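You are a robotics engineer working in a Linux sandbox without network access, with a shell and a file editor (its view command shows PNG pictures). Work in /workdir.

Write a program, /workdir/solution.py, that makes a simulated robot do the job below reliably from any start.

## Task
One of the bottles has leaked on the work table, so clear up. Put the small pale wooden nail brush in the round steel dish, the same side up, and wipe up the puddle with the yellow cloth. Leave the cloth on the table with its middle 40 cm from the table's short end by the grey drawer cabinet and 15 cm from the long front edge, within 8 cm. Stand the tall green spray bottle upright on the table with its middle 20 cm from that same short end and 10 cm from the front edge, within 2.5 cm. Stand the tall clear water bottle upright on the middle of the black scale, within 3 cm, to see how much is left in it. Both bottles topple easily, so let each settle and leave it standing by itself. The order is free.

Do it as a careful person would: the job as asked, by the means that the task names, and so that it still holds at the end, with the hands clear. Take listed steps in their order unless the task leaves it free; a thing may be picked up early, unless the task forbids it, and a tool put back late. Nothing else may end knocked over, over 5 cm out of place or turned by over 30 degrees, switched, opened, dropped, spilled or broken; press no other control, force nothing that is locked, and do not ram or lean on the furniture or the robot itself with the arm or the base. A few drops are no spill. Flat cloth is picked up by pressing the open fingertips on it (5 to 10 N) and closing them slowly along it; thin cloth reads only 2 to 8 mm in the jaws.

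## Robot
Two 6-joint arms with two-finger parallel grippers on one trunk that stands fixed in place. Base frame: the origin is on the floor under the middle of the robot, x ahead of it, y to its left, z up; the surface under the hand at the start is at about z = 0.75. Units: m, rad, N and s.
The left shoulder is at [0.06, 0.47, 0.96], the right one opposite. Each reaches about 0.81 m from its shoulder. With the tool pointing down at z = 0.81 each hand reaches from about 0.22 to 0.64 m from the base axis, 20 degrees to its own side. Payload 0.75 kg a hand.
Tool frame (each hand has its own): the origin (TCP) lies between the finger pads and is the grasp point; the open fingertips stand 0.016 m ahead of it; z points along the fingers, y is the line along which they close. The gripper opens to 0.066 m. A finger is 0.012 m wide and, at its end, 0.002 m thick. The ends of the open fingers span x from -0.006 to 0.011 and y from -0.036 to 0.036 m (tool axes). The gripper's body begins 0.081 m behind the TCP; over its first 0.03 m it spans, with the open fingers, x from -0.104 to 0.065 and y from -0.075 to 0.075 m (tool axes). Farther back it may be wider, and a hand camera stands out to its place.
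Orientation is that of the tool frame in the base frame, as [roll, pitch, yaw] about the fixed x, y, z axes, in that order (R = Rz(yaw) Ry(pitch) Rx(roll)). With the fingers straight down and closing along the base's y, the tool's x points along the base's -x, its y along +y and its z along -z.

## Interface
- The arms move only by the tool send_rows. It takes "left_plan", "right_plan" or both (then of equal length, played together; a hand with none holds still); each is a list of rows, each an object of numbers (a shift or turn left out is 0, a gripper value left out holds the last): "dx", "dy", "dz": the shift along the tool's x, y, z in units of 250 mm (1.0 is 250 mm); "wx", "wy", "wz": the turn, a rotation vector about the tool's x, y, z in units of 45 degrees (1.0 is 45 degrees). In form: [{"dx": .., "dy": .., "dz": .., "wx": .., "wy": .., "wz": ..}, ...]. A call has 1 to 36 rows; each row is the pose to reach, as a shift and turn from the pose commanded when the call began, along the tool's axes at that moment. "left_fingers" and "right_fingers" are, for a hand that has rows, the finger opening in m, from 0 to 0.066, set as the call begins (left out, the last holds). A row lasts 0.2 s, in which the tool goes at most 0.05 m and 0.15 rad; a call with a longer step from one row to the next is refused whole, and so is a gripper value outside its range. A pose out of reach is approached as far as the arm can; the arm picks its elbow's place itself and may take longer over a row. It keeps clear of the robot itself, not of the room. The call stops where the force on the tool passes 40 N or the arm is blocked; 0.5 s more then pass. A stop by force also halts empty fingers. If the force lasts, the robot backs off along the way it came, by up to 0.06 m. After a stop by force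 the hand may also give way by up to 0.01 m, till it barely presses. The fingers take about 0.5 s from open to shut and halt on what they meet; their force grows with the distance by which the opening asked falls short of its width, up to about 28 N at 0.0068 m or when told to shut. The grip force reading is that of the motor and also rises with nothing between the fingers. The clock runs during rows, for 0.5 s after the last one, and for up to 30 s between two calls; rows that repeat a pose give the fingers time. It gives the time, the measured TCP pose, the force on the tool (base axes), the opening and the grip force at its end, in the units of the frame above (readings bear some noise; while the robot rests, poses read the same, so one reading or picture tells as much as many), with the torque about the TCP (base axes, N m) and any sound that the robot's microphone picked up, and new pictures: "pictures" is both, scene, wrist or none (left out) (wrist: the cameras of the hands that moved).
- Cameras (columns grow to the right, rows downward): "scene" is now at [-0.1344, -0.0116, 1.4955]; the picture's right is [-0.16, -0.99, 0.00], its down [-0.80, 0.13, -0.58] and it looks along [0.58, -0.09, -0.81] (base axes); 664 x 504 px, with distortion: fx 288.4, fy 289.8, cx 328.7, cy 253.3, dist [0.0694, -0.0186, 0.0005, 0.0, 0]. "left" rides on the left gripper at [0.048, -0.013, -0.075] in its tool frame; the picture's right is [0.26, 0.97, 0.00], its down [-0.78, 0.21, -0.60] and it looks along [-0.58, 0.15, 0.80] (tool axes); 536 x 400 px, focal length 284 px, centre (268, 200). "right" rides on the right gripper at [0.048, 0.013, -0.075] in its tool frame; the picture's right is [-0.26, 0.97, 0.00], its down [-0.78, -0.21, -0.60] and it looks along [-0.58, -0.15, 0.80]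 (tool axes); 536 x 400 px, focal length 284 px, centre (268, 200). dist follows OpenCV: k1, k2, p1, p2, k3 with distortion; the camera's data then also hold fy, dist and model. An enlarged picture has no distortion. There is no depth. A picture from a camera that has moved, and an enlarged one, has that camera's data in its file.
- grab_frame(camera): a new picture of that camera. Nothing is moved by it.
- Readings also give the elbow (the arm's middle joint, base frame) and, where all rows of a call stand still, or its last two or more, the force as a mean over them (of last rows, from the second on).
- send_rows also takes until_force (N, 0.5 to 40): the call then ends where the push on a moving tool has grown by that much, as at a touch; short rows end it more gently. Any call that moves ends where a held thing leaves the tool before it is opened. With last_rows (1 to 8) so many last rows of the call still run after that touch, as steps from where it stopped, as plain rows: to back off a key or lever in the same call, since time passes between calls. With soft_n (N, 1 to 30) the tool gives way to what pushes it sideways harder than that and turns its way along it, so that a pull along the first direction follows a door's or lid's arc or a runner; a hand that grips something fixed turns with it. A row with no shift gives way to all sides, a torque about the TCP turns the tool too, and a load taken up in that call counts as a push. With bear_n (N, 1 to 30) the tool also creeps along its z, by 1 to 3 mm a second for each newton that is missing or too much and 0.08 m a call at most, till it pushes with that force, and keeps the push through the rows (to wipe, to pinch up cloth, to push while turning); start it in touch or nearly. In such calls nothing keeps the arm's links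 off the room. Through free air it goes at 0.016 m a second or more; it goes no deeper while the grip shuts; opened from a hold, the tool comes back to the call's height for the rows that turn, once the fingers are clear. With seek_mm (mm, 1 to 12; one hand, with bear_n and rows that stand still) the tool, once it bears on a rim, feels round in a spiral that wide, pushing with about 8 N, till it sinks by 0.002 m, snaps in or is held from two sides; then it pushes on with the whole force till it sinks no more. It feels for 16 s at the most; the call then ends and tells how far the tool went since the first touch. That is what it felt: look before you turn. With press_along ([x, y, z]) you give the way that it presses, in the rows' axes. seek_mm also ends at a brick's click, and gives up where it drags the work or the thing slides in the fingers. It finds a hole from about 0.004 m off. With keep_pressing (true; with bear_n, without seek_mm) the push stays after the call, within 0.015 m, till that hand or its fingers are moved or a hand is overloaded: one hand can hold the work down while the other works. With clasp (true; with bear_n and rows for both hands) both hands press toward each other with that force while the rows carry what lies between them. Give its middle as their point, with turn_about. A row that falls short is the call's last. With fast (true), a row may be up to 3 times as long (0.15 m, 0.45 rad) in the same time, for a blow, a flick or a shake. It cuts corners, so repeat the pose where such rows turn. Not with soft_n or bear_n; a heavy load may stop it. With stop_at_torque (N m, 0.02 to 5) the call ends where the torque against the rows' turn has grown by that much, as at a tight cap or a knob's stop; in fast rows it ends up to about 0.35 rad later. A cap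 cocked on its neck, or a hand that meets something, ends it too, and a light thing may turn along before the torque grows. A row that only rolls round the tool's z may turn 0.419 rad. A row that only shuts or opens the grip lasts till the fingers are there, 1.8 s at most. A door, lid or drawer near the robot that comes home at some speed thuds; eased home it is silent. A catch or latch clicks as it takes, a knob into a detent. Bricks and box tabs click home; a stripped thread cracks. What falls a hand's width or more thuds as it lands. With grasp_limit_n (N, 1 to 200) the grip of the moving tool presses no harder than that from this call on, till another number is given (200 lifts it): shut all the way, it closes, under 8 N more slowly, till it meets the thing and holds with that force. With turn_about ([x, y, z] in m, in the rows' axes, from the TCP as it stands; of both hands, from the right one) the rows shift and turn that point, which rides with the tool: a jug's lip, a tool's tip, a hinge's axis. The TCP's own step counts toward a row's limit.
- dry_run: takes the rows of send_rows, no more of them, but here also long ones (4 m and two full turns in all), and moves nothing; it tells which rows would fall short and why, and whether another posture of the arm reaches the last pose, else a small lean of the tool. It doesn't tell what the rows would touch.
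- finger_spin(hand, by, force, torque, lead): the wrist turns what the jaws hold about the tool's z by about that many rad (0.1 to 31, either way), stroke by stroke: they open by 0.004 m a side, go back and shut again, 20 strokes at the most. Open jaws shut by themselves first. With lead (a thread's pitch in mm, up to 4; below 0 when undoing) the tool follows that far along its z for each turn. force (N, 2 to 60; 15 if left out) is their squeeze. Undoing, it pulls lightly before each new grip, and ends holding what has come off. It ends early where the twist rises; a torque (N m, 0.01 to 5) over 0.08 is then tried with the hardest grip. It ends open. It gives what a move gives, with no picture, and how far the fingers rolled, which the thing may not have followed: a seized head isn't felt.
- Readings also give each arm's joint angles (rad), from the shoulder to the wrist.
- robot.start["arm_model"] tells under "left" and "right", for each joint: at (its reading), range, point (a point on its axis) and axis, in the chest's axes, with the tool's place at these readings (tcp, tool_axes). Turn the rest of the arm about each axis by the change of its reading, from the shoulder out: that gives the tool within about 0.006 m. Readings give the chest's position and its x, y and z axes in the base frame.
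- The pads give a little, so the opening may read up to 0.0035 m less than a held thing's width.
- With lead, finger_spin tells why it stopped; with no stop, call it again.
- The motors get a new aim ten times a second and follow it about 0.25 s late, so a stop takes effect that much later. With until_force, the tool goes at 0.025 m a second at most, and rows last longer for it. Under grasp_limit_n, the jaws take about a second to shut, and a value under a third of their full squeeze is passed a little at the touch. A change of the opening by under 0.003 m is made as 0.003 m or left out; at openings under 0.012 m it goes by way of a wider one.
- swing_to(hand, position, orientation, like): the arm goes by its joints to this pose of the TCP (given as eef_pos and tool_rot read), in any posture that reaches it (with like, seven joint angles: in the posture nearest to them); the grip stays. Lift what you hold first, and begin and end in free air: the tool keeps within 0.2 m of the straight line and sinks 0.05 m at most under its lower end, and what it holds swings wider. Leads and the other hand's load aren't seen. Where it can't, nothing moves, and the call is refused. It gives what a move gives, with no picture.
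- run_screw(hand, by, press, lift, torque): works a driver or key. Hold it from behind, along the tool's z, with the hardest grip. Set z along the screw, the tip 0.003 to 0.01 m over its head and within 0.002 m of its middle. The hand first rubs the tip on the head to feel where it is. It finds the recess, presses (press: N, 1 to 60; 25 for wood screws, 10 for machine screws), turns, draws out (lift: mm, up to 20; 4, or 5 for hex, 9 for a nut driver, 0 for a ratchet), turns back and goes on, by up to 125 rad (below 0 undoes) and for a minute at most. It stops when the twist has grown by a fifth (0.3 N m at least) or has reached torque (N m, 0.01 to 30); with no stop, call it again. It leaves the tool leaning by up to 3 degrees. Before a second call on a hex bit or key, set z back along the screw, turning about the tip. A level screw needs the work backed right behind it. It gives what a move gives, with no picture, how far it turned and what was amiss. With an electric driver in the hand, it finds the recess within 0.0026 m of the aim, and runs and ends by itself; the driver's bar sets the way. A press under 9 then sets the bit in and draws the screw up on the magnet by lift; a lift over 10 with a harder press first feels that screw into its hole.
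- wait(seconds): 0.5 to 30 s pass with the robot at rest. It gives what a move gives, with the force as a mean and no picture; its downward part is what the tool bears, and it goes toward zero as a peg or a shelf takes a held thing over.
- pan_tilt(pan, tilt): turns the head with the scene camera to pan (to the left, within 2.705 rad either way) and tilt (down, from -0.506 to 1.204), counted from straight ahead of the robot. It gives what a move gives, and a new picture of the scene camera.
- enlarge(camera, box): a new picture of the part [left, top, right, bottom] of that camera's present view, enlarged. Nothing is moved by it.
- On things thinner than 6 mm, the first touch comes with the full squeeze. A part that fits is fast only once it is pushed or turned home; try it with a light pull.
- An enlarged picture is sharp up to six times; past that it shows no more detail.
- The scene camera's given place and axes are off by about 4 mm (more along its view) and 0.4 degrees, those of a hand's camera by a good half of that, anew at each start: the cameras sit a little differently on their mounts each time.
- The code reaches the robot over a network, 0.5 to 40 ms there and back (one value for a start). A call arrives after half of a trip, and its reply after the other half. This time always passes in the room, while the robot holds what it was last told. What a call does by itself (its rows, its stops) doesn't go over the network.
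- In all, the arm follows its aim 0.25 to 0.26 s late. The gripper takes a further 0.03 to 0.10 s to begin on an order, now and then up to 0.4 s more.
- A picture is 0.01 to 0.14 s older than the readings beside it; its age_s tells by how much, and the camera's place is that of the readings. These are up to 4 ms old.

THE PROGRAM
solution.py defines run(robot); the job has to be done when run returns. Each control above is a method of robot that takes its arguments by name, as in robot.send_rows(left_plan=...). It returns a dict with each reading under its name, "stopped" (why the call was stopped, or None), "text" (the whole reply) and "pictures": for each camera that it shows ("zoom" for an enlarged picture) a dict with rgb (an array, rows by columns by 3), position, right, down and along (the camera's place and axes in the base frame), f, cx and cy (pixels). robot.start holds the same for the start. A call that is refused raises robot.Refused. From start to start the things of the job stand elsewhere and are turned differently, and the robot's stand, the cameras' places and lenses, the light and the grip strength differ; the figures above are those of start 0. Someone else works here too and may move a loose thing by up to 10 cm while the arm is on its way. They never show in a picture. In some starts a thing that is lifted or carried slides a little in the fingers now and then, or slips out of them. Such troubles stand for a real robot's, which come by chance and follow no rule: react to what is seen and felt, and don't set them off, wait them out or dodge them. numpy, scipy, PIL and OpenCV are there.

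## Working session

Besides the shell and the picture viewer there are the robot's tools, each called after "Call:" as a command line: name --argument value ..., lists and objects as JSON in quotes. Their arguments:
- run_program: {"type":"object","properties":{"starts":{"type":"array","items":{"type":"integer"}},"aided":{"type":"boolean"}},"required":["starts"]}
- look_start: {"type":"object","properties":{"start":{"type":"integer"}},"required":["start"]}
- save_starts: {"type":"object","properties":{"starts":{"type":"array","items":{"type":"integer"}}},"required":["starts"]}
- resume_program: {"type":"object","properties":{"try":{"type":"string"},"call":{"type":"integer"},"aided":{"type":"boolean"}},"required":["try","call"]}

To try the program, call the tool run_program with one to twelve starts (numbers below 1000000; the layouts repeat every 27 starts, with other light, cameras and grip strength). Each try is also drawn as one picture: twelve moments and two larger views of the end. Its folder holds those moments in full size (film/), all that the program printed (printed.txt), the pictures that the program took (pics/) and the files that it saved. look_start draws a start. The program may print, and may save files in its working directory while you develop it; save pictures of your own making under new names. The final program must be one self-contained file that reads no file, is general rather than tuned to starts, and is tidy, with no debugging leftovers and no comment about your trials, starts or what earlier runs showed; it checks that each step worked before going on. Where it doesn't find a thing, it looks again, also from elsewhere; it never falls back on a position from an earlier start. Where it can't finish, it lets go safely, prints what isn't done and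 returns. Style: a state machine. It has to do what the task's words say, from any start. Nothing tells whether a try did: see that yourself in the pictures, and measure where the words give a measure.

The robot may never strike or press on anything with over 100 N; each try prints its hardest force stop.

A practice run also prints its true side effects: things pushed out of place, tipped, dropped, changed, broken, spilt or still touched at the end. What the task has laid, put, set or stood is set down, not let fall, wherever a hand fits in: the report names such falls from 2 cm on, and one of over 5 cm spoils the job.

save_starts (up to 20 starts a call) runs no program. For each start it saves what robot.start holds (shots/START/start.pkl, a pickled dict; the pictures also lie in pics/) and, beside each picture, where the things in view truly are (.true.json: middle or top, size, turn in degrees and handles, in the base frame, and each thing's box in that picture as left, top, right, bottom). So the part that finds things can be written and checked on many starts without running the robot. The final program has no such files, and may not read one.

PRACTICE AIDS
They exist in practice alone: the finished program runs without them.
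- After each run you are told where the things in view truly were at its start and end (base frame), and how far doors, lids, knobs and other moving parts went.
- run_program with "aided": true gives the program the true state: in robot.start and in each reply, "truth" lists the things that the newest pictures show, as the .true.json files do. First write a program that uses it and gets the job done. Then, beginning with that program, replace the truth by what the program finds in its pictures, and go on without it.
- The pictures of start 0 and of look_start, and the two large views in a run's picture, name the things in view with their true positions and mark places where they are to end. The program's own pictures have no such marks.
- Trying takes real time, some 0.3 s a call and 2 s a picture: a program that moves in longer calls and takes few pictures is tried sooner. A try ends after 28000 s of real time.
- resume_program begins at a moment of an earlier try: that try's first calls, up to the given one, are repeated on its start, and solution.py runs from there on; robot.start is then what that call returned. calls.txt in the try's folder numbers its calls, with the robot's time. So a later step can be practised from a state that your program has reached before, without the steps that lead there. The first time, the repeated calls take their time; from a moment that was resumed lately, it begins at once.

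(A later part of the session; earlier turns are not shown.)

```bash
cd /workdir && cat src/4_*.py
```

```text
# ------------------------------------------------------------------------------------ planning

DECK_EDGE = np.array([[DECK_FRONT, y, DECK_Z] for y in np.arange(-0.6, 0.6, 0.015)])
MARGINS = (0.03, 0.018, 0.008)          # room left to other things: the widest that can be had
LEANS = (0.0, 0.15, -0.15, 0.3, -0.3, 0.45, -0.45, 0.55)
PINCH_Z = TABLE_Z + CLOTH.grip[2]


@dataclass(frozen=True)
class Move:
    """How a thing gets somewhere: the tool's poses as it takes it, carries it and lets it go."""
    arm: Arm
    thing: Thing
    goal: Thing
    grasp: Pose
    route: list
    release: Pose
    cost: float


def obstacles(things, lowest=0.016):
    points = np.vstack([DECK_EDGE] + [thing.bulk for thing in things])
    return points[points[:, 2] > TABLE_Z + lowest]


def way_down(arm, grasp):
    """The poses on the way to a grasp: high up, where the hand looks, just short of it, at it."""
    short = Pose(grasp.p - 0.045 * grasp.R[:, 2], grasp.R)
    looking = arm.drawn_in(Pose(grasp.p - 0.065 * grasp.R[:, 2] - 0.02 * direction(grasp.heading), grasp.R))
    return [arm.over(looking), looking, short, grasp]


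def is_clear(arm, path, points, margin):
    poses = path[:1] + in_steps(path, 0.03, 0.2)
    return all(map(arm.reaches, poses)) and all(arm.clearance(pose, points) >= margin for pose in poses[1:])


def carried(thing, grasp, pose):
    """Where a thing that was taken at `grasp` is with the tool at `pose`."""
    spin = pose.heading - grasp.heading
    return Thing(thing.kind, pose.p + about_z(spin) @ (thing.foot - grasp.p), thing.yaw + spin)


def find_route(arm, thing, grasp, release, others, margin):
    """A level way for a held thing, straight or by one corner, clear of the others; or None."""
    height = max(grasp.p[2], release.p[2]) + thing.kind.lift
    start, end = (Pose(at_height(pose.p, height), pose.R) for pose in (grasp, release))
    if thing.kind is CLOTH:
        start = arm.drawn_in(start)
    points = obstacles(others, thing.kind.passes)
    in_the_way = points[points[:, 0] > DECK_FRONT]

    def room(pose):
        return carried(thing, grasp, pose).gaps(in_the_way).min(initial=1.0)

    needed = min(margin, room(start) - 0.002, room(end) - 0.002)
    if room(end) < 0.005 and thing.kind is not CLOTH:
        return None
    if not (is_clear(arm, [grasp, start], points, margin) and is_clear(arm, [end, release], points, margin)):
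        return None
    halfway = start.toward(end, 0.5)
    corners = [Pose(halfway.p + size * direction(angle), halfway.R)
               for size in (0.04, 0.08, 0.13) for angle in np.arange(8) * np.pi / 4]
    for route in [[start, end]] + [[start, corner, end] for corner in corners]:
        if (all(room(pose) >= needed for pose in in_steps(route, 0.015, 0.2))
                and is_clear(arm, route, points, margin)):
            return route
    return None


def stretches(move, clutter, others):
    """The route in short stretches, each end just high enough for what lies beneath: its pose, and
    whether the thing could be set down there on the bare table."""
    kind = move.thing.kind
    beneath = np.vstack([clutter] + [thing.bulk for thing in others if thing.kind.bulk[:, 2].max() < kind.passes])
    poses = move.route[:1] + in_steps(move.route, 0.03, 0.3)
    floors = [beneath[carried(move.thing, move.grasp, pose).gaps(beneath) < 0.018, 2].max(initial=TABLE_Z)
              for pose in poses]
    return [(Pose(at_height(pose.p, max(floors[max(i - 1, 0):i + 2]) + kind.lift + kind.grip[2]), pose.R),
             floors[i] == TABLE_Z) for i, pose in enumerate(poses)]


def plan_moves(arms, thing, foot, others):
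    """The ways to take a thing and stand it at `foot`: for each turn of it the easiest, in order."""
    kind = thing.kind
    headings = thing.yaw + np.arange(0.0, 2 * np.pi, np.pi if kind.symmetry else np.pi / 6)
    options = []
    for arm, heading, lean in product(arms, headings, LEANS):
        grasp = Pose.of_tool(thing.placed(kind.grip), heading, lean)
        if not arm.reaches(grasp):
            continue
        strain = arm.strain(grasp)
        for spin in np.arange(-9, 10) * 0.3:
            goal = Thing(kind, foot, thing.yaw + spin)
            release = Pose(goal.placed(kind.grip), about_z(spin) @ grasp.R)
            if arm.reaches(release):
                options.append(Move(arm, thing, goal, grasp, [], release,
                                    strain + arm.strain(release) + 0.15 * abs(spin)))
    options.sort(key=lambda move: move.cost)
    points, yaws_done = obstacles(others), set()
    for margin in MARGINS:
        approachable, routes_tried = {}, 0
        for move in (move for move in options if move.goal.yaw not in yaws_done):
            arm, key = move.arm, id(move.grasp)
            if key not in approachable:
                approachable[key] = is_clear(arm, way_down(arm, move.grasp), points, margin)
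            if not approachable[key] or not is_clear(arm, way_down(arm, move.release), points, margin):
                continue
            route = find_route(arm, thing, move.grasp, move.release, others, margin)
            if route:
                yaws_done.add(move.goal.yaw)
                yield replace(move, route=route, cost=move.cost + 20 * (MARGINS[0] - margin))
            routes_tried += 1
            if routes_tried == 25:
                break


def free_spots(chart, table, wet):
    """Places on the bare table with room for a thing to stand, and a cost for being wet."""
    plane = COARSE.plane()
    bare = cv2.morphologyEx(chart.sample(chart.mask('reddish'), plane), cv2.MORPH_CLOSE, disc(5))
    roomy = cv2.distanceTransform(bare, cv2.DIST_L2, 5) * COARSE.cell > 0.05
    spots = plane[::12, ::12][roomy[::12, ::12]]
    spots = spots[table.from_front(spots) > 0.07]
    return [(spot, 0.0 if wet is None else 30 * max(0.055 - apart(spot, wet).min(initial=1.0), 0.0))
            for spot in spots]


def plan_wipe(arms, cloth, wet, goal, others):
    """A pinch on the cloth, and the way to carry it to where it wipes the wet place; or None."""
    middle = cloth[apart(cloth, cloth.mean(axis=0)).argmin()]
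    points = obstacles(others)
    stroke_ends = [at_height(point, PINCH_Z) for point in (*wet, goal)]
    for margin, arm in product(MARGINS, arms):
        swing = bearing(middle - arm.shoulder)
        nearer = [cloth[apart(cloth, middle - back * direction(swing)).argmin()] for back in (0.0, 0.02, 0.035)]
        pinches = [Pose.of_tool(at_height(point, PINCH_Z), swing + roll, lean)
                   for point, roll, lean in product(nearer, (0.0, 0.5, -0.5, 1.0, -1.0), LEANS)]
        pinches.sort(key=lambda pose: arm.strain(pose) + 8 * apart(pose.p, middle))
        pinch = next((pose for pose in pinches if is_clear(arm, way_down(arm, pose), points, margin)), None)
        if pinch is None:
            continue
        thing = Thing(CLOTH, at_height(pinch.p, TABLE_Z))
        wipes = [Pose.of_tool(stroke_ends[0], heading, lean)
                 for heading, lean in product(np.arange(-8, 8) * np.pi / 8, LEANS)]
        for wipe in sorted(wipes, key=arm.strain):
            if all(is_clear(arm, [Pose(end, wipe.R)] * 2, points, margin) for end in stroke_ends):
                route = find_route(arm, thing, pinch, wipe, others, margin)
                if route:
                    return Move(arm, thing, Thing(CLOTH, goal), pinch, route, wipe, 0.0)
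    return None
```

```bash
cd /workdir && cat src/1_geometry.py src/3_arm.py
```

```text
"""Clears up after a leaked bottle.

The water bottle goes on the scale, the brush in the dish and the spray bottle to its place by
the table's corner; then the puddle is wiped up and the cloth is laid down.

All places are in the base frame as the head camera sees it. The arms' readings are too rough for
that frame, so each hand finds its own pose by matching the grain of the table top.
"""
from collections import Counter
from contextlib import suppress
from dataclasses import dataclass, replace
from functools import cached_property
from itertools import islice, product

import cv2
import numpy as np
from numpy.lib.stride_tricks import sliding_window_view
from scipy.optimize import least_squares, minimize
from scipy.spatial.transform import Rotation

TABLE_Z = 0.75
DECK_FRONT, DECK_Z = 0.18, 0.83         # the robot's own deck, on which the arms stand
UP = np.array([0.0, 0.0, 1.0])


# ------------------------------------------------------------------------------------ geometry

def turn(vector):
    return cv2.Rodrigues(np.asarray(vector, float))[0]


def turn_vector(matrix):
    return cv2.Rodrigues(matrix)[0].ravel()


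def about_z(angle):
    c, s = np.cos(angle), np.sin(angle)
    return np.array([[c, -s, 0.0], [s, c, 0.0], [0.0, 0.0, 1.0]])


def direction(angle):
    return np.array([np.cos(angle), np.sin(angle), 0.0])


def bearing(vector):
    return np.arctan2(vector[1], vector[0])


def wrapped(angle):
    return (angle + np.pi) % (2 * np.pi) - np.pi


def apart(a, b):
    """The level distance between points."""
    return np.linalg.norm(np.asarray(a)[..., :2] - np.asarray(b)[..., :2], axis=-1)


def at_height(point, z):
    return np.array([point[0], point[1], z])


@dataclass(frozen=True)
class Pose:
    p: np.ndarray
    R: np.ndarray

    @staticmethod
    def of_tool(point, heading, lean=0.0):
        """Fingers down, the hand's camera facing `heading`, the fingers tipped that way by `lean`."""
        return Pose(np.asarray(point, float),
                    about_z(heading) @ turn([0.0, -lean, 0.0]) @ np.diag([-1.0, 1.0, -1.0]))

    @property
    def heading(self):
        return wrapped(bearing(self.R[:, 1]) - np.pi / 2)

    def raised(self, height):
        return Pose(self.p + height * UP, self.R)

    def toward(self, other, part):
        return Pose(self.p + part * (other.p - self.p),
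                    self.R @ turn(part * turn_vector(self.R.T @ other.R)))

    def steps_to(self, other, length, angle):
        return int(np.ceil(max(np.linalg.norm(other.p - self.p) / length,
                               np.linalg.norm(turn_vector(self.R.T @ other.R)) / angle, 1)))


def in_steps(path, length, angle):
    """The poses along a path, the first left out, at most `length` and `angle` apart."""
    poses = []
    for a, b in zip(path, path[1:]):
        count = a.steps_to(b, length, angle)
        poses += [a.toward(b, (i + 1) / count) for i in range(count)]
    return poses


def box(x0, x1, half_width, z0, z1):
    return np.array(list(product((x0, x1), (-half_width, half_width), (z0, z1))))


def rings(*levels, x=0.0):
    """Points on level ellipses, each given as (height, half length, half width)."""
    angles = np.arange(20) * np.pi / 10
    return np.array([[x + a * np.cos(t), b * np.sin(t), z] for z, a, b in levels for t in angles])


def slab(half_length, half_width, radius, z0, z1):
    """Points on a block with rounded upright edges."""
    centres = np.array([half_length - radius, half_width - radius, 0.0])
    return np.array([np.sign(direction(t)) * centres + radius * direction(t) + z * UP
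                     for t in (np.arange(16) + 0.5) * np.pi / 8 for z in (z0, z1)])


# -------------------------------------------------------------------------------------- things

@dataclass(frozen=True, eq=False)
class Kind:
    """A thing's shape, about the middle of its foot and with its length along x."""
    name: str
    parts: tuple                # (colour, points of a convex part): what is seen of it
    bulk: np.ndarray            # points all over it: what others must keep clear of
    half_size: tuple            # of its outline from above: length, width
    symmetry: int = 1           # how many turns look alike; 0 if it is round
    grip: tuple = None          # the point that it is held by
    grip_width: float = 0.0
    opening: float = 0.066      # of the fingers, to go round it
    squeeze: float = 200.0      # the limit of the grip's force
    lift: float = 0.014         # of its foot over what lies beneath, while it is carried
    passes: float = 0.025       # the height of what it may be carried over
    seat: float = 0.0           # the height at which it bears another thing
    least_likeness: float = 0.5


WATER = Kind(
    'water bottle',
    parts=(('yellow', rings((0.2, 0.016, 0.016), (0.2135, 0.016, 0.016))),),
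    bulk=rings(*[(z, 0.032, 0.032) for z in np.arange(0.0, 0.16, 0.025)],
               (0.175, 0.024, 0.024), (0.195, 0.016, 0.016), (0.216, 0.016, 0.016)),
    half_size=(0.033, 0.033), symmetry=0, grip=(0.0, 0.0, 0.205), grip_width=0.029)
SPRAY = Kind(
    'spray bottle',
    parts=(('green', rings((0.003, 0.037, 0.025), (0.09, 0.039, 0.026), (0.14, 0.015, 0.014),
                           (0.16, 0.013, 0.013), x=0.009)),
           ('orange', rings((0.16, 0.016, 0.016), (0.181, 0.016, 0.016), x=0.009)),
           ('orange', box(-0.05, -0.036, 0.008, 0.207, 0.224)),
           ('orange', box(-0.036, -0.027, 0.006, 0.16, 0.198)),
           ('white', np.vstack([box(-0.036, 0.025, 0.012, 0.196, 0.225),
                                box(0.025, 0.048, 0.011, 0.185, 0.205)]))),
    bulk=np.vstack([rings(*[(z, 0.039, 0.026) for z in np.arange(0.0, 0.13, 0.025)], x=0.009),
                    rings(*[(z, 0.05, 0.017) for z in (0.155, 0.18, 0.2, 0.225)])]),
    half_size=(0.05, 0.026), grip=(0.009, 0.0, 0.207), grip_width=0.024, least_likeness=0.55)
BRUSH = Kind(
    'brush',
    parts=(('pale', np.vstack([slab(0.0465, 0.0175, 0.012, 0.02, 0.029),
                               slab(0.042, 0.0135, 0.009, 0.018, 0.034)])),),
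    bulk=np.vstack([slab(half, 0.018, 0.005, 0.0, 0.034) for half in (0.0475, 0.025, 0.005)]),
    half_size=(0.048, 0.018), symmetry=2, grip=(0.0, 0.0, 0.025), grip_width=0.035,
    opening=0.056, squeeze=8.0, passes=0.045, least_likeness=0.8)
SCALE = Kind(
    'scale',
    parts=(('black', slab(0.108, 0.083, 0.015, 0.015, 0.018)),),
    bulk=np.array(list(product(np.linspace(-0.11, 0.11, 9), np.linspace(-0.085, 0.085, 7), [0.018]))),
    half_size=(0.11, 0.085), symmetry=2, seat=0.018, least_likeness=0.7)
DISH = Kind(
    'dish',
    parts=(),
    bulk=rings((0.0, 0.062, 0.062), (0.014, 0.03, 0.03), (0.042, 0.075, 0.075)),
    half_size=(0.075, 0.075), symmetry=0, seat=0.014)
CLOTH = Kind(
    'cloth',
    parts=(),
    bulk=np.zeros((0, 3)),
    half_size=(0.07, 0.07), symmetry=0, grip=(0.0, 0.0, 0.018), lift=0.15, passes=0.045)
DISH_RIM = 0.042
PAN_OFFSET = 0.016              # from the scale's middle toward its pan's, away from the display


@dataclass(frozen=True)
class Thing:
    kind: Kind
    foot: np.ndarray
    yaw: float = 0.0

    def placed(self, points):
        return self.foot + np.asarray(points) @ about_z(self.yaw).T

    @property
    def bulk(self):
        return self.placed(self.kind.bulk)

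    def gaps(self, points):
        """How far points lie outside its outline, seen from above."""
        length, width = self.kind.half_size
        x, y, _ = ((points - self.foot) @ about_z(self.yaw)).T
        return np.hypot(np.maximum(np.abs(x) - length + width, 0.0), y) - width


@dataclass(frozen=True)
class Table:
    """The table's frame: its front corner by the cabinet, and the way from there to its back."""
    corner: np.ndarray
    inward: float

    def spot(self, from_end, from_front):
        return self.corner + about_z(self.inward) @ [from_front, -from_end, 0.0]

    def from_front(self, points):
        return (points - self.corner) @ direction(self.inward)


# --------------------------------------------------------------------------------------- robot

TRAVEL_Z = 1.05                 # the fingertips pass over both bottles at this height of the tool
FREE, SLOW, GENTLE = (0.04, 0.12), (0.015, 0.08), (0.012, 0.07)     # shift and turn in one row


class Trouble(Exception):
    """A step has not worked. The job goes on from a fresh look at the table."""


class Link:
    """The robot's controls, and its newest readings."""

    def __init__(self, robot):
        self.robot, self.readings = robot, dict(robot.start)

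    def __call__(self, control, **arguments):
        try:
            reply = getattr(self.robot, control)(**arguments)
        except self.robot.Refused as refusal:
            raise Trouble(f'{control} was refused: {refusal}') from refusal
        self.readings.update(reply)
        return reply


class Head:
    """The head camera, turned to the table once and for all."""
    STRIPS = ((0.18, 0.62), (-0.2, 0.22), (-0.56, -0.16))

    def __init__(self, link):
        self.link, self.balance = link, Balance()
        self.whole = View.of(link('pan_tilt', pan=0.0, tilt=0.95)['pictures']['scene'])
        self.balance.learn(self.whole)

    def look(self):
        tiles = []
        for strip in self.STRIPS:
            pixels = self.whole.project(list(product((0.19, 0.86), strip, [TABLE_Z])))
            corners = np.clip([pixels.min(axis=0), pixels.max(axis=0)], 0, self.whole.rgb.shape[1::-1])
            reply = self.link('enlarge', camera='scene', box=[int(c) for c in corners.ravel()])
            tiles.append(View.of(reply['pictures']['zoom']))
        return self.balance.applied(View.joined(tiles))


class Arm:
    """One arm. Poses are true ones: the readings with their measured error taken off."""
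    UPPER_ARM, FOREARM, HAND, THICKNESS = 0.3058, 0.3001, 0.1997, 0.04
    REACH = 0.578                       # of the wrist; farther out, friction reads as an overload
    PLAY = np.array([0.021, 0.008])     # how far friction keeps shoulder and elbow behind their aims
    # lowest and highest corners, in the tool's axes: fingertips, fingers, gripper body
    BOXES = np.array([[[-0.008, -0.036, -0.03], [0.012, 0.036, 0.016]],
                      [[-0.02, -0.06, -0.081], [0.02, 0.06, -0.03]],
                      [[-0.104, -0.075, -0.2], [0.065, 0.075, -0.078]]])

    def __init__(self, link, side):
        self.link, self.side, self.balance = link, side, Balance()
        self.shoulder = np.add(link.readings['chest position'], link.readings['arm_model'][side]['point'][1])
        self.rest = Pose.of_tool([0.33, 0.44 * np.sign(self.shoulder[1]), 1.12], 0.0)
        self.error = np.zeros((2, 3))       # turn and shift, in axes that swing with the arm
        self.lead = np.zeros(2)             # of the aims of shoulder and elbow, within their play
        self.tried = []                     # the grasps that it has set out for

    # where it is

    @property
    def gap(self):
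        return self.link.readings[f'{self.side}_finger_gap']

    @property
    def reading(self):
        return Pose(np.array(self.link.readings[f'{self.side}_eef_pos']),
                    Rotation.from_euler('xyz', self.link.readings[f'{self.side}_tool_rot']).as_matrix())

    @property
    def pose(self):
        return self.with_error(self.reading, 1)

    def swing(self, pose):
        return bearing(pose.p - self.shoulder)

    def roll(self, pose):
        return wrapped(pose.heading - self.swing(pose))

    def with_error(self, pose, sign):
        twist, shift = sign * self.error @ about_z(self.swing(pose)).T
        return Pose(pose.p + shift, turn(twist) @ pose.R)

    def look(self, chart):
        """The hand camera's view and whether the grain was matched, which renews the error."""
        raw = View.of(self.link('grab_frame', camera=self.side)['pictures'][self.side])
        self.balance.learn(raw)
        raw, read, pose = self.balance.applied(raw), self.reading, self.pose
        rotation = pose.R @ read.R.T
        view = raw.moved(rotation, pose.p + rotation @ (raw.position - read.p) - raw.position)
        located = locate_camera(view, chart)
        if located:
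            view, rotation = located, located.axes.T @ raw.axes
            shift = view.position + rotation @ (read.p - raw.position) - read.p
            self.error = np.array([turn_vector(rotation), shift]) @ about_z(self.swing(read))
        trace('look', self.side, located is not None, np.degrees(self.error[0]), self.error[1] * 1e3)
        return view, located is not None

    # what it can do

    def span(self, pose):
        """From the shoulder to the wrist."""
        return pose.p - self.HAND * pose.R[:, 2] - self.shoulder

    def pitches(self, pose):
        """The rise of the upper arm, and the inner angle of the elbow."""
        span, a, b = self.span(pose), self.UPPER_ARM, self.FOREARM
        c = np.linalg.norm(span)
        angles = np.arccos(np.clip([(a * a + c * c - b * b) / (2 * a * c),
                                    (a * a + b * b - c * c) / (2 * a * b)], -1.0, 1.0))
        return angles + [np.arcsin(span[2] / c), 0.0]

    def elbow(self, pose):
        rise = self.pitches(pose)[0]
        return self.shoulder + self.UPPER_ARM * (np.cos(rise) * direction(bearing(self.span(pose)))
                                                 + np.sin(rise) * UP)

    def reaches(self, pose):
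        pose = self.with_error(pose, -1)
        span = self.span(pose)
        if not 0.2 < np.linalg.norm(span) < self.REACH or abs(wrapped(pose.heading - bearing(span))) > 2.6:
            return False
        upper_arm = self.elbow(pose) - self.shoulder
        return upper_arm[2] > 0.058 and 0.3 < np.arccos((span - upper_arm) @ pose.R[:, 2] / self.FOREARM) < 2.1

    def strain(self, pose):
        """A cost for stretching, leaning, rolling the hand, and trying the same grasp again."""
        return (12 * max(np.linalg.norm(self.span(pose)) - 0.54, 0.0)
                + 0.6 * np.arccos(min(-pose.R[2, 2], 1.0))
                + 0.1 * self.roll(pose) ** 2
                + 0.4 * sum(pose.steps_to(grasp, 0.012, 0.1) == 1 for grasp in self.tried))

    def drawn_in(self, pose):
        """The pose, moved level toward the shoulder as far as it must to be in reach."""
        span = self.span(self.with_error(pose, -1))
        most = np.sqrt(max((self.REACH - 0.003) ** 2 - span[2] ** 2, 0.0))
        return Pose(pose.p - max(np.hypot(*span[:2]) - most, 0.0) * direction(bearing(span)), pose.R)

    def over(self, pose):
        """The pose drawn back along the fingers to the travelling height."""
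        back = max(TRAVEL_Z - pose.p[2], 0.0) / pose.R[2, 2]
        return self.drawn_in(Pose(pose.p + back * pose.R[:, 2], pose.R))

    def clearance(self, pose, points):
        """The least distance of the hand and the arm from some points."""
        local = ((points - pose.p) @ pose.R)[:, None]
        outside = np.maximum(np.maximum(self.BOXES[:, 0] - local, local - self.BOXES[:, 1]), 0.0)
        least, elbow = np.sqrt((outside ** 2).sum(axis=2).min()), self.elbow(pose)
        for end in (self.shoulder, self.shoulder + self.span(pose)):
            link = end - elbow
            part = np.clip((points - elbow) @ link / (link @ link), 0.0, 1.0)
            distances = np.linalg.norm(points - elbow - part[:, None] * link, axis=1)
            least = min(least, distances.min() - self.THICKNESS)
        return least

    # moving

    def led(self, pose, lead):
        """The pose with shoulder and elbow turned on by a lead."""
        axis = direction(bearing(self.span(pose)) - np.pi / 2)
        for pivot, angle in ((self.elbow(pose), lead[1]), (self.shoulder, lead[0])):
            rotation = turn(angle * axis)
            pose = Pose(pivot + rotation @ (pose.p - pivot), rotation @ pose.R)
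        return pose

    def send(self, start, aims, fingers=None, **options):
        """Takes the commanded pose, which is `start`, through aims."""
        if fingers is not None:
            options[f'{self.side}_fingers'] = fingers
        aims = in_steps([start, *aims], 0.048, 0.145)
        for first in range(0, len(aims), 36):
            base = aims[first - 1] if first else start
            rows = [np.r_[(aim.p - base.p) @ base.R / 0.25, turn_vector(base.R.T @ aim.R) / (np.pi / 4)]
                    for aim in aims[first:first + 36]]
            if 'bear_n' in options:
                options['press_along'] = (-UP @ base.R).tolist()
            plan = [dict(zip(('dx', 'dy', 'dz', 'wx', 'wy', 'wz'), row.tolist())) for row in rows]
            reply = self.link('send_rows', **{f'{self.side}_plan': plan}, **options)
            if reply['stopped']:
                self.lead = np.zeros(2)
                raise Trouble(f'the {self.side} arm was stopped: {reply["stopped"]}')

    def follow(self, poses, **options):
        """Goes through poses, one in each row. Where a joint turns back, its aim crosses its play."""
        lead, pitches, aims = self.lead, self.pitches(self.reading), []
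        for pose in poses:
            aim = self.with_error(pose, -1)
            lead = np.clip(lead + 10 * (self.pitches(aim) - pitches), -self.PLAY, self.PLAY)
            pitches = self.pitches(aim)
            aims.append(self.led(aim, lead))
        self.send(self.led(self.reading, self.lead), aims, **options)
        self.lead = np.clip(lead + pitches - self.pitches(self.reading), -self.PLAY, self.PLAY)
        trace('at', self.side, self.pose.p, (self.pose.p - poses[-1].p) * 1e3, self.gap)

    def press(self, poses, force, **options):
        """Goes through poses while the tool creeps down till it bears with a force."""
        self.send(self.reading, [self.with_error(pose, -1) for pose in poses], bear_n=force, **options)
        self.lead = self.PLAY * np.sign(self.pitches(self.reading.raised(-0.01)) - self.pitches(self.reading))
        trace('at', self.side, self.pose.p, (self.pose.p - poses[-1].p) * 1e3, self.gap)

    def move(self, *path, pace=FREE, **options):
        self.follow(in_steps([self.pose, *path], *pace) + [path[-1]], **options)

    def glide(self, goal):
        """Moves with a soft start and end, for a load that swings or topples."""
        start = self.pose
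        count = start.steps_to(goal, *GENTLE) + 2
        self.follow([start.toward(goal, (1 - np.cos(np.pi * (i + 1) / count)) / 2) for i in range(count)])

    def settle_at(self, goal, tolerance=0.002):
        """Moves, and then makes up for what the soft joints have left."""
        for _ in range(5):
            self.move(goal, pace=SLOW)
            if np.linalg.norm(self.pose.p - goal.p) < tolerance:
                break
        if np.linalg.norm(self.pose.p - goal.p) > tolerance + 0.008:
            raise Trouble(f'the {self.side} hand does not get to its place')

    def grip(self, opening, seconds, force=200.0):
        self.follow([self.pose] * round(seconds / 0.2), fingers=opening, grasp_limit_n=force)

    def touch_down(self, force, kind):
        """Sinks till a kind of thing, in the fingers or under them, bears on something."""
        for rows in [12] + [8] * 12:
            pose = self.pose
            if pose.p[2] < TABLE_Z + kind.grip[2] - 0.025:
                break
            self.press([pose] * rows, force)
            if pose.p[2] - self.pose.p[2] < 0.001:
                return
        raise Trouble(f'the {self.side} hand finds nothing to bear on')

    def rise(self):
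        """Goes up to the travelling height: straight up as far as the arm reaches."""
        pose = self.pose
        if pose.p[2] < TRAVEL_Z - 0.02:
            heights = np.linspace(0.0, TRAVEL_Z - pose.p[2], int((TRAVEL_Z - pose.p[2]) / 0.03) + 2)
            self.move(*[self.drawn_in(pose.raised(height)) for height in heights[1:]])

    def travel(self, goal, **options):
        """Goes to a high pose over everything on the table, rolling the way that the wrist can."""
        self.rise()
        halfway = self.pose.toward(goal, 0.5)
        roll = (self.link.readings[f'{self.side}_joint angles'][-1] + self.roll(goal)) / 2
        path = [self.pose, Pose.of_tool(halfway.p, self.swing(halfway) + roll), goal]
        self.move(*[self.drawn_in(pose) for pose in in_steps(path, 0.035, 0.11)], **options)

    def park(self):
        if np.linalg.norm(self.pose.p - self.rest.p) > 0.05:
            self.travel(self.rest)
```

```bash
cd /workdir && cat src/2_vision.py
```

```text
# -------------------------------------------------------------------------------------- vision

# hue in degrees, saturation and value, each from and to; a colour may have several such ranges
COLOURS = {
    'yellow': [((49, 85), (135, 255), (90, 255))],
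    'orange': [((26, 49), (135, 255), (110, 255)), ((49, 57), (155, 255), (110, 255))],
    'green': [((115, 175), (90, 255), (30, 255))],
    'cream': [((44, 78), (25, 155), (195, 255))],
    'white': [((-30, 330), (0, 32), (170, 255)), ((85, 260), (32, 60), (170, 255)),
              ((160, 235), (60, 105), (170, 255))],
    'pale': [((31, 48), (18, 108), (125, 255)), ((48, 110), (18, 85), (125, 255))],
    'palish': [((-30, 330), (0, 18), (235, 255)), ((31, 110), (18, 125), (60, 255))],
    'yellowish': [((33, 95), (50, 255), (60, 255))],
    'cloth': [((48, 95), (85, 190), (55, 255))],
    'black': [((120, 290), (0, 140), (1, 70))],
    'reddish': [((-30, 30), (35, 255), (1, 255))],
    'wood': [((-12, 27), (95, 255), (65, 255))],
}
DISGUISES = {'yellow': 'cream', 'orange': 'cream', 'pale': 'palish'}        # colours in glare or shade


class Grid:
    """A level raster over the table: rows run toward the robot, columns to its right."""
    FAR, NEAR, LEFT, RIGHT = 0.82, 0.12, 0.60, -0.56

    def __init__(self, cell):
        self.cell = cell
        self.shape = (round((self.FAR - self.NEAR) / cell), round((self.LEFT - self.RIGHT) / cell))

    def points(self, rows, columns, z=TABLE_Z):
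        x, y = self.FAR - self.cell * np.asarray(rows), self.LEFT - self.cell * np.asarray(columns)
        return np.stack([x, y, np.full_like(x, z)], axis=-1)

    def index(self, point):
        cells = np.rint((np.array([self.FAR, self.LEFT]) - point[:2]) / self.cell).astype(int)
        return tuple(np.clip(cells, 0, np.subtract(self.shape, 1)))

    def plane(self, z=TABLE_Z):
        return self.points(*np.indices(self.shape), z)


FINE, COARSE = Grid(0.001), Grid(0.002)


class View:
    """A picture without distortion, and where it was taken from. Black stands for hidden."""

    def __init__(self, rgb, position, axes, focal, centre):
        self.rgb, self.position, self.axes, self.focal, self.centre = rgb, position, axes, focal, centre
        self.masks = {}

    @staticmethod
    def of(picture):
        return View(np.maximum(picture['rgb'], 1), np.array(picture['position']),
                    np.array([picture['right'], picture['down'], picture['along']]),
                    picture['f'], np.array([picture['cx'], picture['cy']]) - 0.5)

    @staticmethod
    def joined(tiles, focal=900.0, size=(1700, 700)):
        """One view out of enlarged parts of the head camera's, without the robot's deck."""
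        centre = np.array([size[0] / 2, size[1] * 0.68])
        rgb = np.zeros((size[1], size[0], 3), np.uint8)
        for tile in tiles:
            scale = focal / tile.focal
            cv2.warpAffine(tile.rgb, np.c_[scale * np.eye(2), centre - scale * tile.centre], size,
                           rgb, cv2.INTER_LINEAR, cv2.BORDER_TRANSPARENT)
        view = View(rgb, tiles[0].position, tiles[0].axes, focal, centre)
        deck = view.outline(box(0.0, DECK_FRONT + 0.004, 0.6, DECK_Z, DECK_Z))
        cv2.fillConvexPoly(rgb, deck, (0, 0, 0), cv2.LINE_8, 4)
        return view

    def moved(self, rotation, shift):
        return View(self.rgb, self.position + shift, self.axes @ rotation.T, self.focal, self.centre)

    def without(self, things):
        rgb = self.rgb.copy()
        for thing in filter(None, things):
            hull = self.outline(thing.bulk)
            cv2.fillConvexPoly(rgb, hull, (0, 0, 0), cv2.LINE_8, 4)
            cv2.polylines(rgb, [hull], True, (0, 0, 0), 7, cv2.LINE_8, 4)
        return View(rgb, self.position, self.axes, self.focal, self.centre)

    def project(self, points):
        q = (np.asarray(points) - self.position) @ self.axes.T
        return self.centre + self.focal * q[..., :2] / np.maximum(q[..., 2:], 0.01)

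    def outline(self, points):
        """The hull of some points, in sixteenths of a pixel."""
        return cv2.convexHull(np.int32(16 * np.clip(self.project(points), -1500, 2000)))[:, 0]

    def frames(self, points):
        pixels = self.project(points)
        return np.all((pixels >= 0) & (pixels < self.rgb.shape[1::-1]))

    def rays(self, pixels):
        rays = (np.asarray(pixels, float) - self.centre) / self.focal @ self.axes[:2] + self.axes[2]
        return rays / np.linalg.norm(rays, axis=-1, keepdims=True)

    def on_plane(self, pixels, z):
        rays = self.rays(pixels)
        return self.position + rays * (z - self.position[2]) / np.minimum(rays[..., 2:], -0.01)

    def sample(self, image, points):
        return cv2.remap(image, self.project(points).astype(np.float32), None, cv2.INTER_LINEAR)

    @cached_property
    def shown(self):
        return cv2.erode(np.uint8(self.rgb.all(axis=2)), np.ones((5, 5)))

    @cached_property
    def smooth(self):
        return cv2.GaussianBlur(np.float32(self.rgb), (0, 0), 0.7)

    @cached_property
    def hsv(self):
        hsv = cv2.cvtColor(self.smooth, cv2.COLOR_RGB2HSV)
        hsv[..., 0] = (hsv[..., 0] + 30) % 360 - 30
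        hsv[..., 1] *= 255
        return hsv

    def mask(self, colour):
        if colour not in self.masks:
            ranges = [cv2.inRange(self.hsv, *zip(*limits)) for limits in COLOURS[colour]]
            self.masks[colour] = self.shown & np.max(ranges, axis=0)
        return self.masks[colour]

    def share(self, colour, lenient=False):
        """How surely each pixel has the colour, 0 to 1; if lenient, its disguise counts in part."""
        key = ('share', colour, lenient)
        if key not in self.masks:
            disguised = 0.6 * lenient * self.mask(DISGUISES.get(colour, colour))
            self.masks[key] = cv2.GaussianBlur(np.float32(np.maximum(self.mask(colour), disguised)), (0, 0), 1.5)
        return self.masks[key]

    def telling(self, colour, lenient=False):
        """Where the colour would be recognised: not hidden, and not in too deep a shade for it."""
        key = ('telling', colour, lenient)
        if key not in self.masks:
            _, _, (darkest, _) = COLOURS[colour][0]
            known = self.mask('reddish') | self.mask(DISGUISES.get(colour, colour) if lenient else colour)
            self.masks[key] = self.shown & (known | (self.hsv[..., 2] >= darkest))
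        return self.masks[key]

    @cached_property
    def tabletop(self):
        """The hull of the wood, as a mask on the coarse grid."""
        wood = cv2.morphologyEx(self.sample(self.mask('wood'), COARSE.plane()), cv2.MORPH_OPEN, disc(9))
        return cv2.fillConvexPoly(wood, cv2.convexHull(cv2.findNonZero(wood)), 1) if wood.any() else wood

    def allows(self, thing):
        """Whether a thing can be there: on the table, and not where this view shows bare wood."""
        middle = thing.placed(thing.kind.parts[0][1]).mean(axis=0)
        return (self.tabletop[COARSE.index(thing.foot)] > 0
                and self.sample(self.share('wood'), middle[None, None]).item() < 0.9)

    @cached_property
    def grain(self):
        """Landmarks on the bare table top: their places and their descriptors."""
        plane = FINE.plane()
        grey = cv2.cvtColor(self.sample(self.rgb, plane), cv2.COLOR_RGB2GRAY)
        grey = cv2.createCLAHE(2.0, (12, 12)).apply(grey)
        bare = cv2.morphologyEx(self.sample(self.mask('reddish'), plane), cv2.MORPH_CLOSE, disc(7))
        bare = cv2.erode(bare, disc(9))
        left, top, width, height = cv2.boundingRect(bare)
        if min(width, height) < 20:
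            return np.zeros((0, 3)), None
        window = np.s_[top:top + height, left:left + width]
        marks, descriptors = cv2.SIFT_create(contrastThreshold=0.01).detectAndCompute(grey[window], bare[window])
        columns, rows = np.array([mark.pt for mark in marks]).reshape(-1, 2).T
        return FINE.points(top + rows, left + columns), descriptors


class Balance:
    """Evens out one camera's colour cast by the robot's own grey, and its brightness by the wood."""
    GREY, WOOD_RED = np.array([0.81, 1.0, 1.13]), 138.0

    def __init__(self):
        self.greys, self.woods = [], []

    def learn(self, view):
        colours = np.float32(view.rgb[::4, ::4]).reshape(-1, 3)
        red, green, blue = colours.T
        grey = colours[(blue > 0.85 * red) & (blue > 0.8 * green) & (green > 30) & (blue < 230)]
        if len(grey) > 500:
            self.greys.append(np.median(grey / grey[:, 1:2], axis=0))
        colours = view.sample(view.rgb, COARSE.plane()[100:280:2, 80:480:2]).reshape(-1, 3)
        wood = colours[colours[:, 0] > np.maximum(1.15 * colours[:, 1:].max(axis=1), 30)]
        if len(wood) > 1500:
            self.woods.append(np.median(wood[:, 0]))

    def applied(self, view):
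        gains = (self.GREY / np.median(self.greys or [self.GREY], axis=0)) ** 0.75
        gains *= self.WOOD_RED / np.median(self.woods or [self.WOOD_RED]) / gains[0]
        trace('gains', gains)
        rgb = np.uint8(np.clip(np.ceil(view.rgb * np.float32(gains)), 0, 255))
        return View(rgb, view.position, view.axes, view.focal, view.centre)


def disc(size):
    return cv2.getStructuringElement(cv2.MORPH_ELLIPSE, (size, size))


def blobs(mask, thinnest):
    """A mask for each connected part of a mask, the largest first."""
    _, labels, stats, _ = cv2.connectedComponentsWithStats(
        cv2.morphologyEx(np.uint8(mask), cv2.MORPH_OPEN, disc(thinnest)))
    for label in 1 + np.argsort(-stats[1:, cv2.CC_STAT_AREA]):
        yield np.uint8(labels == label)


def likeness(view, thing, lenient=False):
    """How well a thing's parts, drawn into the view, overlap the colours there: 0 to 1."""
    parts = sorted(((colour, thing.placed(points)) for colour, points in thing.kind.parts),
                   key=lambda part: -np.linalg.norm(part[1].mean(axis=0) - view.position))
    outlines = [(colour, view.outline(points)) for colour, points in parts]
    total = weight = 0.0
    for colour in dict(outlines):
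        own = np.vstack([hull for c, hull in outlines if c == colour]) // 16
        low = np.clip(own.min(axis=0) - 12, 0, view.rgb.shape[1::-1])
        high = np.clip(own.max(axis=0) + 12, 0, view.rgb.shape[1::-1])
        if (high - low).min() < 16:
            continue
        drawn = np.zeros((high - low)[::-1], np.uint8)
        for c, hull in outlines:
            cv2.fillConvexPoly(drawn, np.int32(hull - 16 * low), int(c == colour), cv2.LINE_8, 4)
        window = np.s_[low[1]:high[1], low[0]:high[0]]
        seen = view.share(colour, lenient)[window]
        whole, area = np.count_nonzero(drawn), np.count_nonzero(drawn & view.telling(colour, lenient)[window])
        shared = float((drawn * seen).sum())
        either = max(area, 0.6 * whole, 1) + float(seen.sum()) - shared
        total += shared / np.sqrt(either)
        weight += np.sqrt(either)
    return total / max(weight, 1.0)


def fitted(view, guess, trust=0):
    """The likeness and the thing, shifted and turned from a guess till it fits the view best.

    The more the guess is trusted, the more a change has to gain. With any trust, colours in disguise count."""
    steps = np.diag([0.008, 0.008, 0.15])[:3 if guess.kind.symmetry else 2]

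    def varied(x):
        dx, dy, spin = x @ steps
        return Thing(guess.kind, guess.foot + [dx, dy, 0.0], guess.yaw + spin)

    def cost(x):
        return 0.016 * trust ** 2 * np.linalg.norm(x) - likeness(view, varied(x), trust > 0)

    x = np.zeros(len(steps))
    for size in (1.0, -0.4):
        simplex = x + size * np.vstack([0 * x, np.eye(len(x))])
        x = minimize(cost, x, method='Nelder-Mead',
                     options={'initial_simplex': simplex, 'xatol': 0.03, 'fatol': 1.0}).x
    return likeness(view, varied(x), trust > 0), varied(x)


def slide(first, later, thing):
    """How far a held thing has moved down between two views from the hand that holds it.

    Glare and shade can feign a slide, but seldom both to a strict and to a lenient eye."""
    drops = np.arange(-0.004, 0.036, 0.001)
    shared, either = np.zeros((2, 2, len(drops)))
    for (colour, points), lenient in product(thing.kind.parts, (0, 1)):
        part = thing.placed(points)
        around = cv2.fillConvexPoly(np.zeros_like(first.shown), first.outline(part), 1, cv2.LINE_8, 4)
        around = cv2.dilate(around, disc(31)) & first.telling(colour, lenient)
        rows, columns = 3 * np.argwhere(around[::3, ::3]).T
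        if len(rows):
            distance = np.linalg.norm(part.mean(axis=0) - first.position)
            moved = first.position + distance * first.rays(np.c_[columns, rows]) - drops[:, None, None] * UP
            was, now = first.share(colour, lenient)[rows, columns], first.sample(later.share(colour, lenient), moved)
            telling = first.sample(later.telling(colour, lenient), moved)
            shared[lenient] += (telling * np.minimum(was, now)).sum(axis=1)
            either[lenient] += (telling * np.maximum(was, now)).sum(axis=1)
    drop = drops[np.argmax(shared / np.maximum(either, 1.0), axis=1)].min()
    trace('slide', drop * 1e3, np.max(shared / np.maximum(either, 1.0)))
    return max(drop, 0.0)


def find_thing(view, chart, kind, support=None):
    """The best fit of a kind of thing to the blobs of its first colour, or None.

    It stands on `support` where its place in the view allows that, else on the table."""
    colour, points = kind.parts[0]
    middle = (points.min(axis=0) + points.max(axis=0)) / 2
    yaws = np.arange(0.0, 2 * np.pi / kind.symmetry, np.pi / 8) if kind.symmetry else [0.0]
    guesses = []
    for blob in islice(blobs(view.mask(colour), 7), 10):
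        pixel = np.argwhere(blob).mean(axis=0)[::-1]
        floor = TABLE_Z + (support.kind.seat if support else 0.0)
        if support and support.gaps(view.on_plane(pixel, floor + middle[2])) > -0.01:
            floor = TABLE_Z
        spot = at_height(view.on_plane(pixel, floor + middle[2]), floor)
        guesses += [Thing(kind, spot - about_z(yaw) @ at_height(middle, 0.0), yaw) for yaw in yaws]
    guesses = sorted(filter(chart.allows, guesses), key=lambda guess: -likeness(view, guess))
    fits = [fitted(view, guess) for guess in guesses[:4]]
    fits = [(score, thing) for score, thing in fits if view.frames(thing.placed(points)) and chart.allows(thing)]
    score, thing = max(fits, key=lambda fit: fit[0], default=(0.0, None))
    trace('find', kind.name, score)
    return thing if score >= kind.least_likeness else None


def find_dish(view, chart, least):
    """The dish, if the circle of its rim shows at least so clearly (0 to 1); else None."""
    plane = COARSE.plane(TABLE_Z + DISH_RIM)
    top = cv2.GaussianBlur(view.sample(view.smooth, plane), (0, 0), 0.7)
    shown = np.float32(cv2.erode(view.sample(view.shown & ~view.mask('yellowish'), plane), disc(5)))
    slope = cv2.Sobel(top, -1, 1, 0) + 1j * cv2.Sobel(top, -1, 0, 1)
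    edges = shown * (slope ** 2).sum(axis=2) / ((np.abs(slope) ** 2).sum(axis=2) + 70.0 ** 2)
    radius = DISH.half_size[0] / COARSE.cell
    span = np.arange(-round(radius) - 4, round(radius) + 5)
    offsets = span[None, :] + 1j * span[:, None]
    ring = np.exp(-0.5 * (np.abs(offsets) - radius) ** 2)
    ring /= ring.sum()
    rim = ring * np.exp(2j * np.angle(offsets))

    def summed(image, kernel):
        return cv2.filter2D(np.float32(image), -1, np.float32(kernel), borderType=cv2.BORDER_CONSTANT)

    score = (summed(edges.real, rim.real) + summed(edges.imag, rim.imag)) / np.maximum(summed(shown, ring), 0.7)
    score *= chart.tabletop > 0
    row, column = np.unravel_index(score.argmax(), score.shape)
    trace('find', 'dish', score.max())
    return Thing(DISH, COARSE.points(row, column)) if score.max() >= least else None


def find_cloth(view):
    """The points of the table that the cloth covers, or None."""
    top = view.sample(view.mask('cloth'), COARSE.plane(TABLE_Z + 0.005))
    blob = next(blobs(cv2.morphologyEx(top, cv2.MORPH_CLOSE, disc(3)), 7), None)
    if blob is None or blob.sum() * COARSE.cell ** 2 < 0.003:
        return None
    return COARSE.points(*np.nonzero(blob))


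def find_clutter(view):
    """Points on top of whatever small or flat things lie on the table."""
    plane = COARSE.plane()
    covered = cv2.morphologyEx(view.sample(view.shown & ~view.mask('reddish'), plane), cv2.MORPH_OPEN, disc(7))
    return plane[::3, ::3][covered[::3, ::3] > 0] + 0.02 * UP


def find_liquid(view):
    """The points of each wet spot, the largest first: sharply greyer than the wood around it."""
    plane = FINE.plane()
    greyness = view.sample(view.smooth[..., 2] / (view.smooth[..., 0] + 1), plane)
    wood, shown = view.sample(view.mask('wood'), plane) > 0, view.sample(view.shown, plane) > 0
    if not wood.any():
        return []
    wet = (view.sample(view.mask('reddish'), plane) > 0) & (greyness > np.median(greyness[wood]) + 0.19)
    spots = []
    for blob in islice(blobs(wet, 6), 60):
        around = (cv2.dilate(blob, disc(11)) > cv2.dilate(blob, disc(5))) & shown
        if not around.any() or wood[around].mean() < 0.7:
            continue
        if np.median(greyness[blob > 0]) - np.median(greyness[around]) > 0.18:
            spots.append(FINE.points(*np.nonzero(blob)))
    return spots


def find_edge(view, inside, outward, length):
    """Where the wood ends and the grey of the room begins, going from a point on the table in
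    about the direction `outward`: a point on the edge and the direction square to it, or None."""
    reach = np.arange(0.0, 0.4, 0.001)[:, None, None]
    along = np.linspace(-length / 2, length / 2, 120)[None, :, None]
    angles = outward + np.radians(np.arange(-8.0, 8.1, 0.25))
    red, blue = view.smooth[..., 0], view.smooth[..., 2]
    masks = np.float32(np.dstack([(blue > 0.88 * red) & (blue > 40), view.mask('wood') > 0]))
    grey, wood = np.array([view.sample(masks, inside + reach * direction(angle) + along * direction(angle + np.pi / 2))
                           .mean(axis=1) for angle in angles]).transpose(2, 0, 1)
    wood_beyond = sliding_window_view(wood[:, 8:], 30, axis=1).max(axis=2)
    rise = (grey[:, 4:-33] - grey[:, :-37]) * (wood_beyond < 0.15)      # a lamp's glare has wood beyond it
    trace('edge', rise.max())
    clear = rise.max(axis=0) > 0.33
    if not clear.any():
        return None
    first = clear.argmax()
    nearest = rise[:, first:first + 6]
    row, column = np.unravel_index(nearest.argmax(), nearest.shape)
    return inside + reach[first + column + 2].item() * direction(angles[row]), angles[row]


def uncovered(before, now):
    """Whether a place that something covered in one view is bare in a later one."""
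    plane = COARSE.plane()
    covered = before.sample(before.shown & ~before.mask('reddish'), plane)
    blob = next(blobs(covered & now.sample(now.mask('wood'), plane), 5), None)
    trace('uncovered', 0 if blob is None else blob.sum() * COARSE.cell ** 2 * 1e4)
    return blob is not None and blob.sum() * COARSE.cell ** 2 > 0.0006


def locate_camera(view, chart):
    """A hand camera's view, moved so that it agrees with the head camera's, or None."""
    (seen, descriptors), (known, known_descriptors) = view.grain, chart.grain
    if min(len(seen), len(known)) < 25:
        return None
    pairs = np.array([(a.queryIdx, a.trainIdx)
                      for a, b in cv2.BFMatcher().knnMatch(descriptors, known_descriptors, k=2)
                      if a.distance < 0.85 * b.distance], int).reshape(-1, 2)
    pairs = pairs[apart(seen[pairs[:, 0]], known[pairs[:, 1]]) < 0.07]
    if len(pairs) < 25:
        return None
    pixels, points = view.project(seen[pairs[:, 0]]), known[pairs[:, 1]]
    _, agree = cv2.findHomography(points[:, :2].copy(), pixels, cv2.RANSAC, 2.0)
    if agree is None or agree.sum() < 25:
        return None
    pixels, points = pixels[agree[:, 0] > 0], points[agree[:, 0] > 0]

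    def misfit(x):
        return np.r_[(view.moved(turn(x[:3]), x[3:]).project(points) - pixels).ravel(),
                     x[:3] / 0.03, x[3:] / 0.005]

    x = least_squares(misfit, np.zeros(6), loss='soft_l1', f_scale=0.5).x
    trace('marks', len(points))
    if np.linalg.norm(x[:3]) > 0.17 or np.linalg.norm(x[3:]) > 0.03:
        return None
    return view.moved(turn(x[:3]), x[3:])
```

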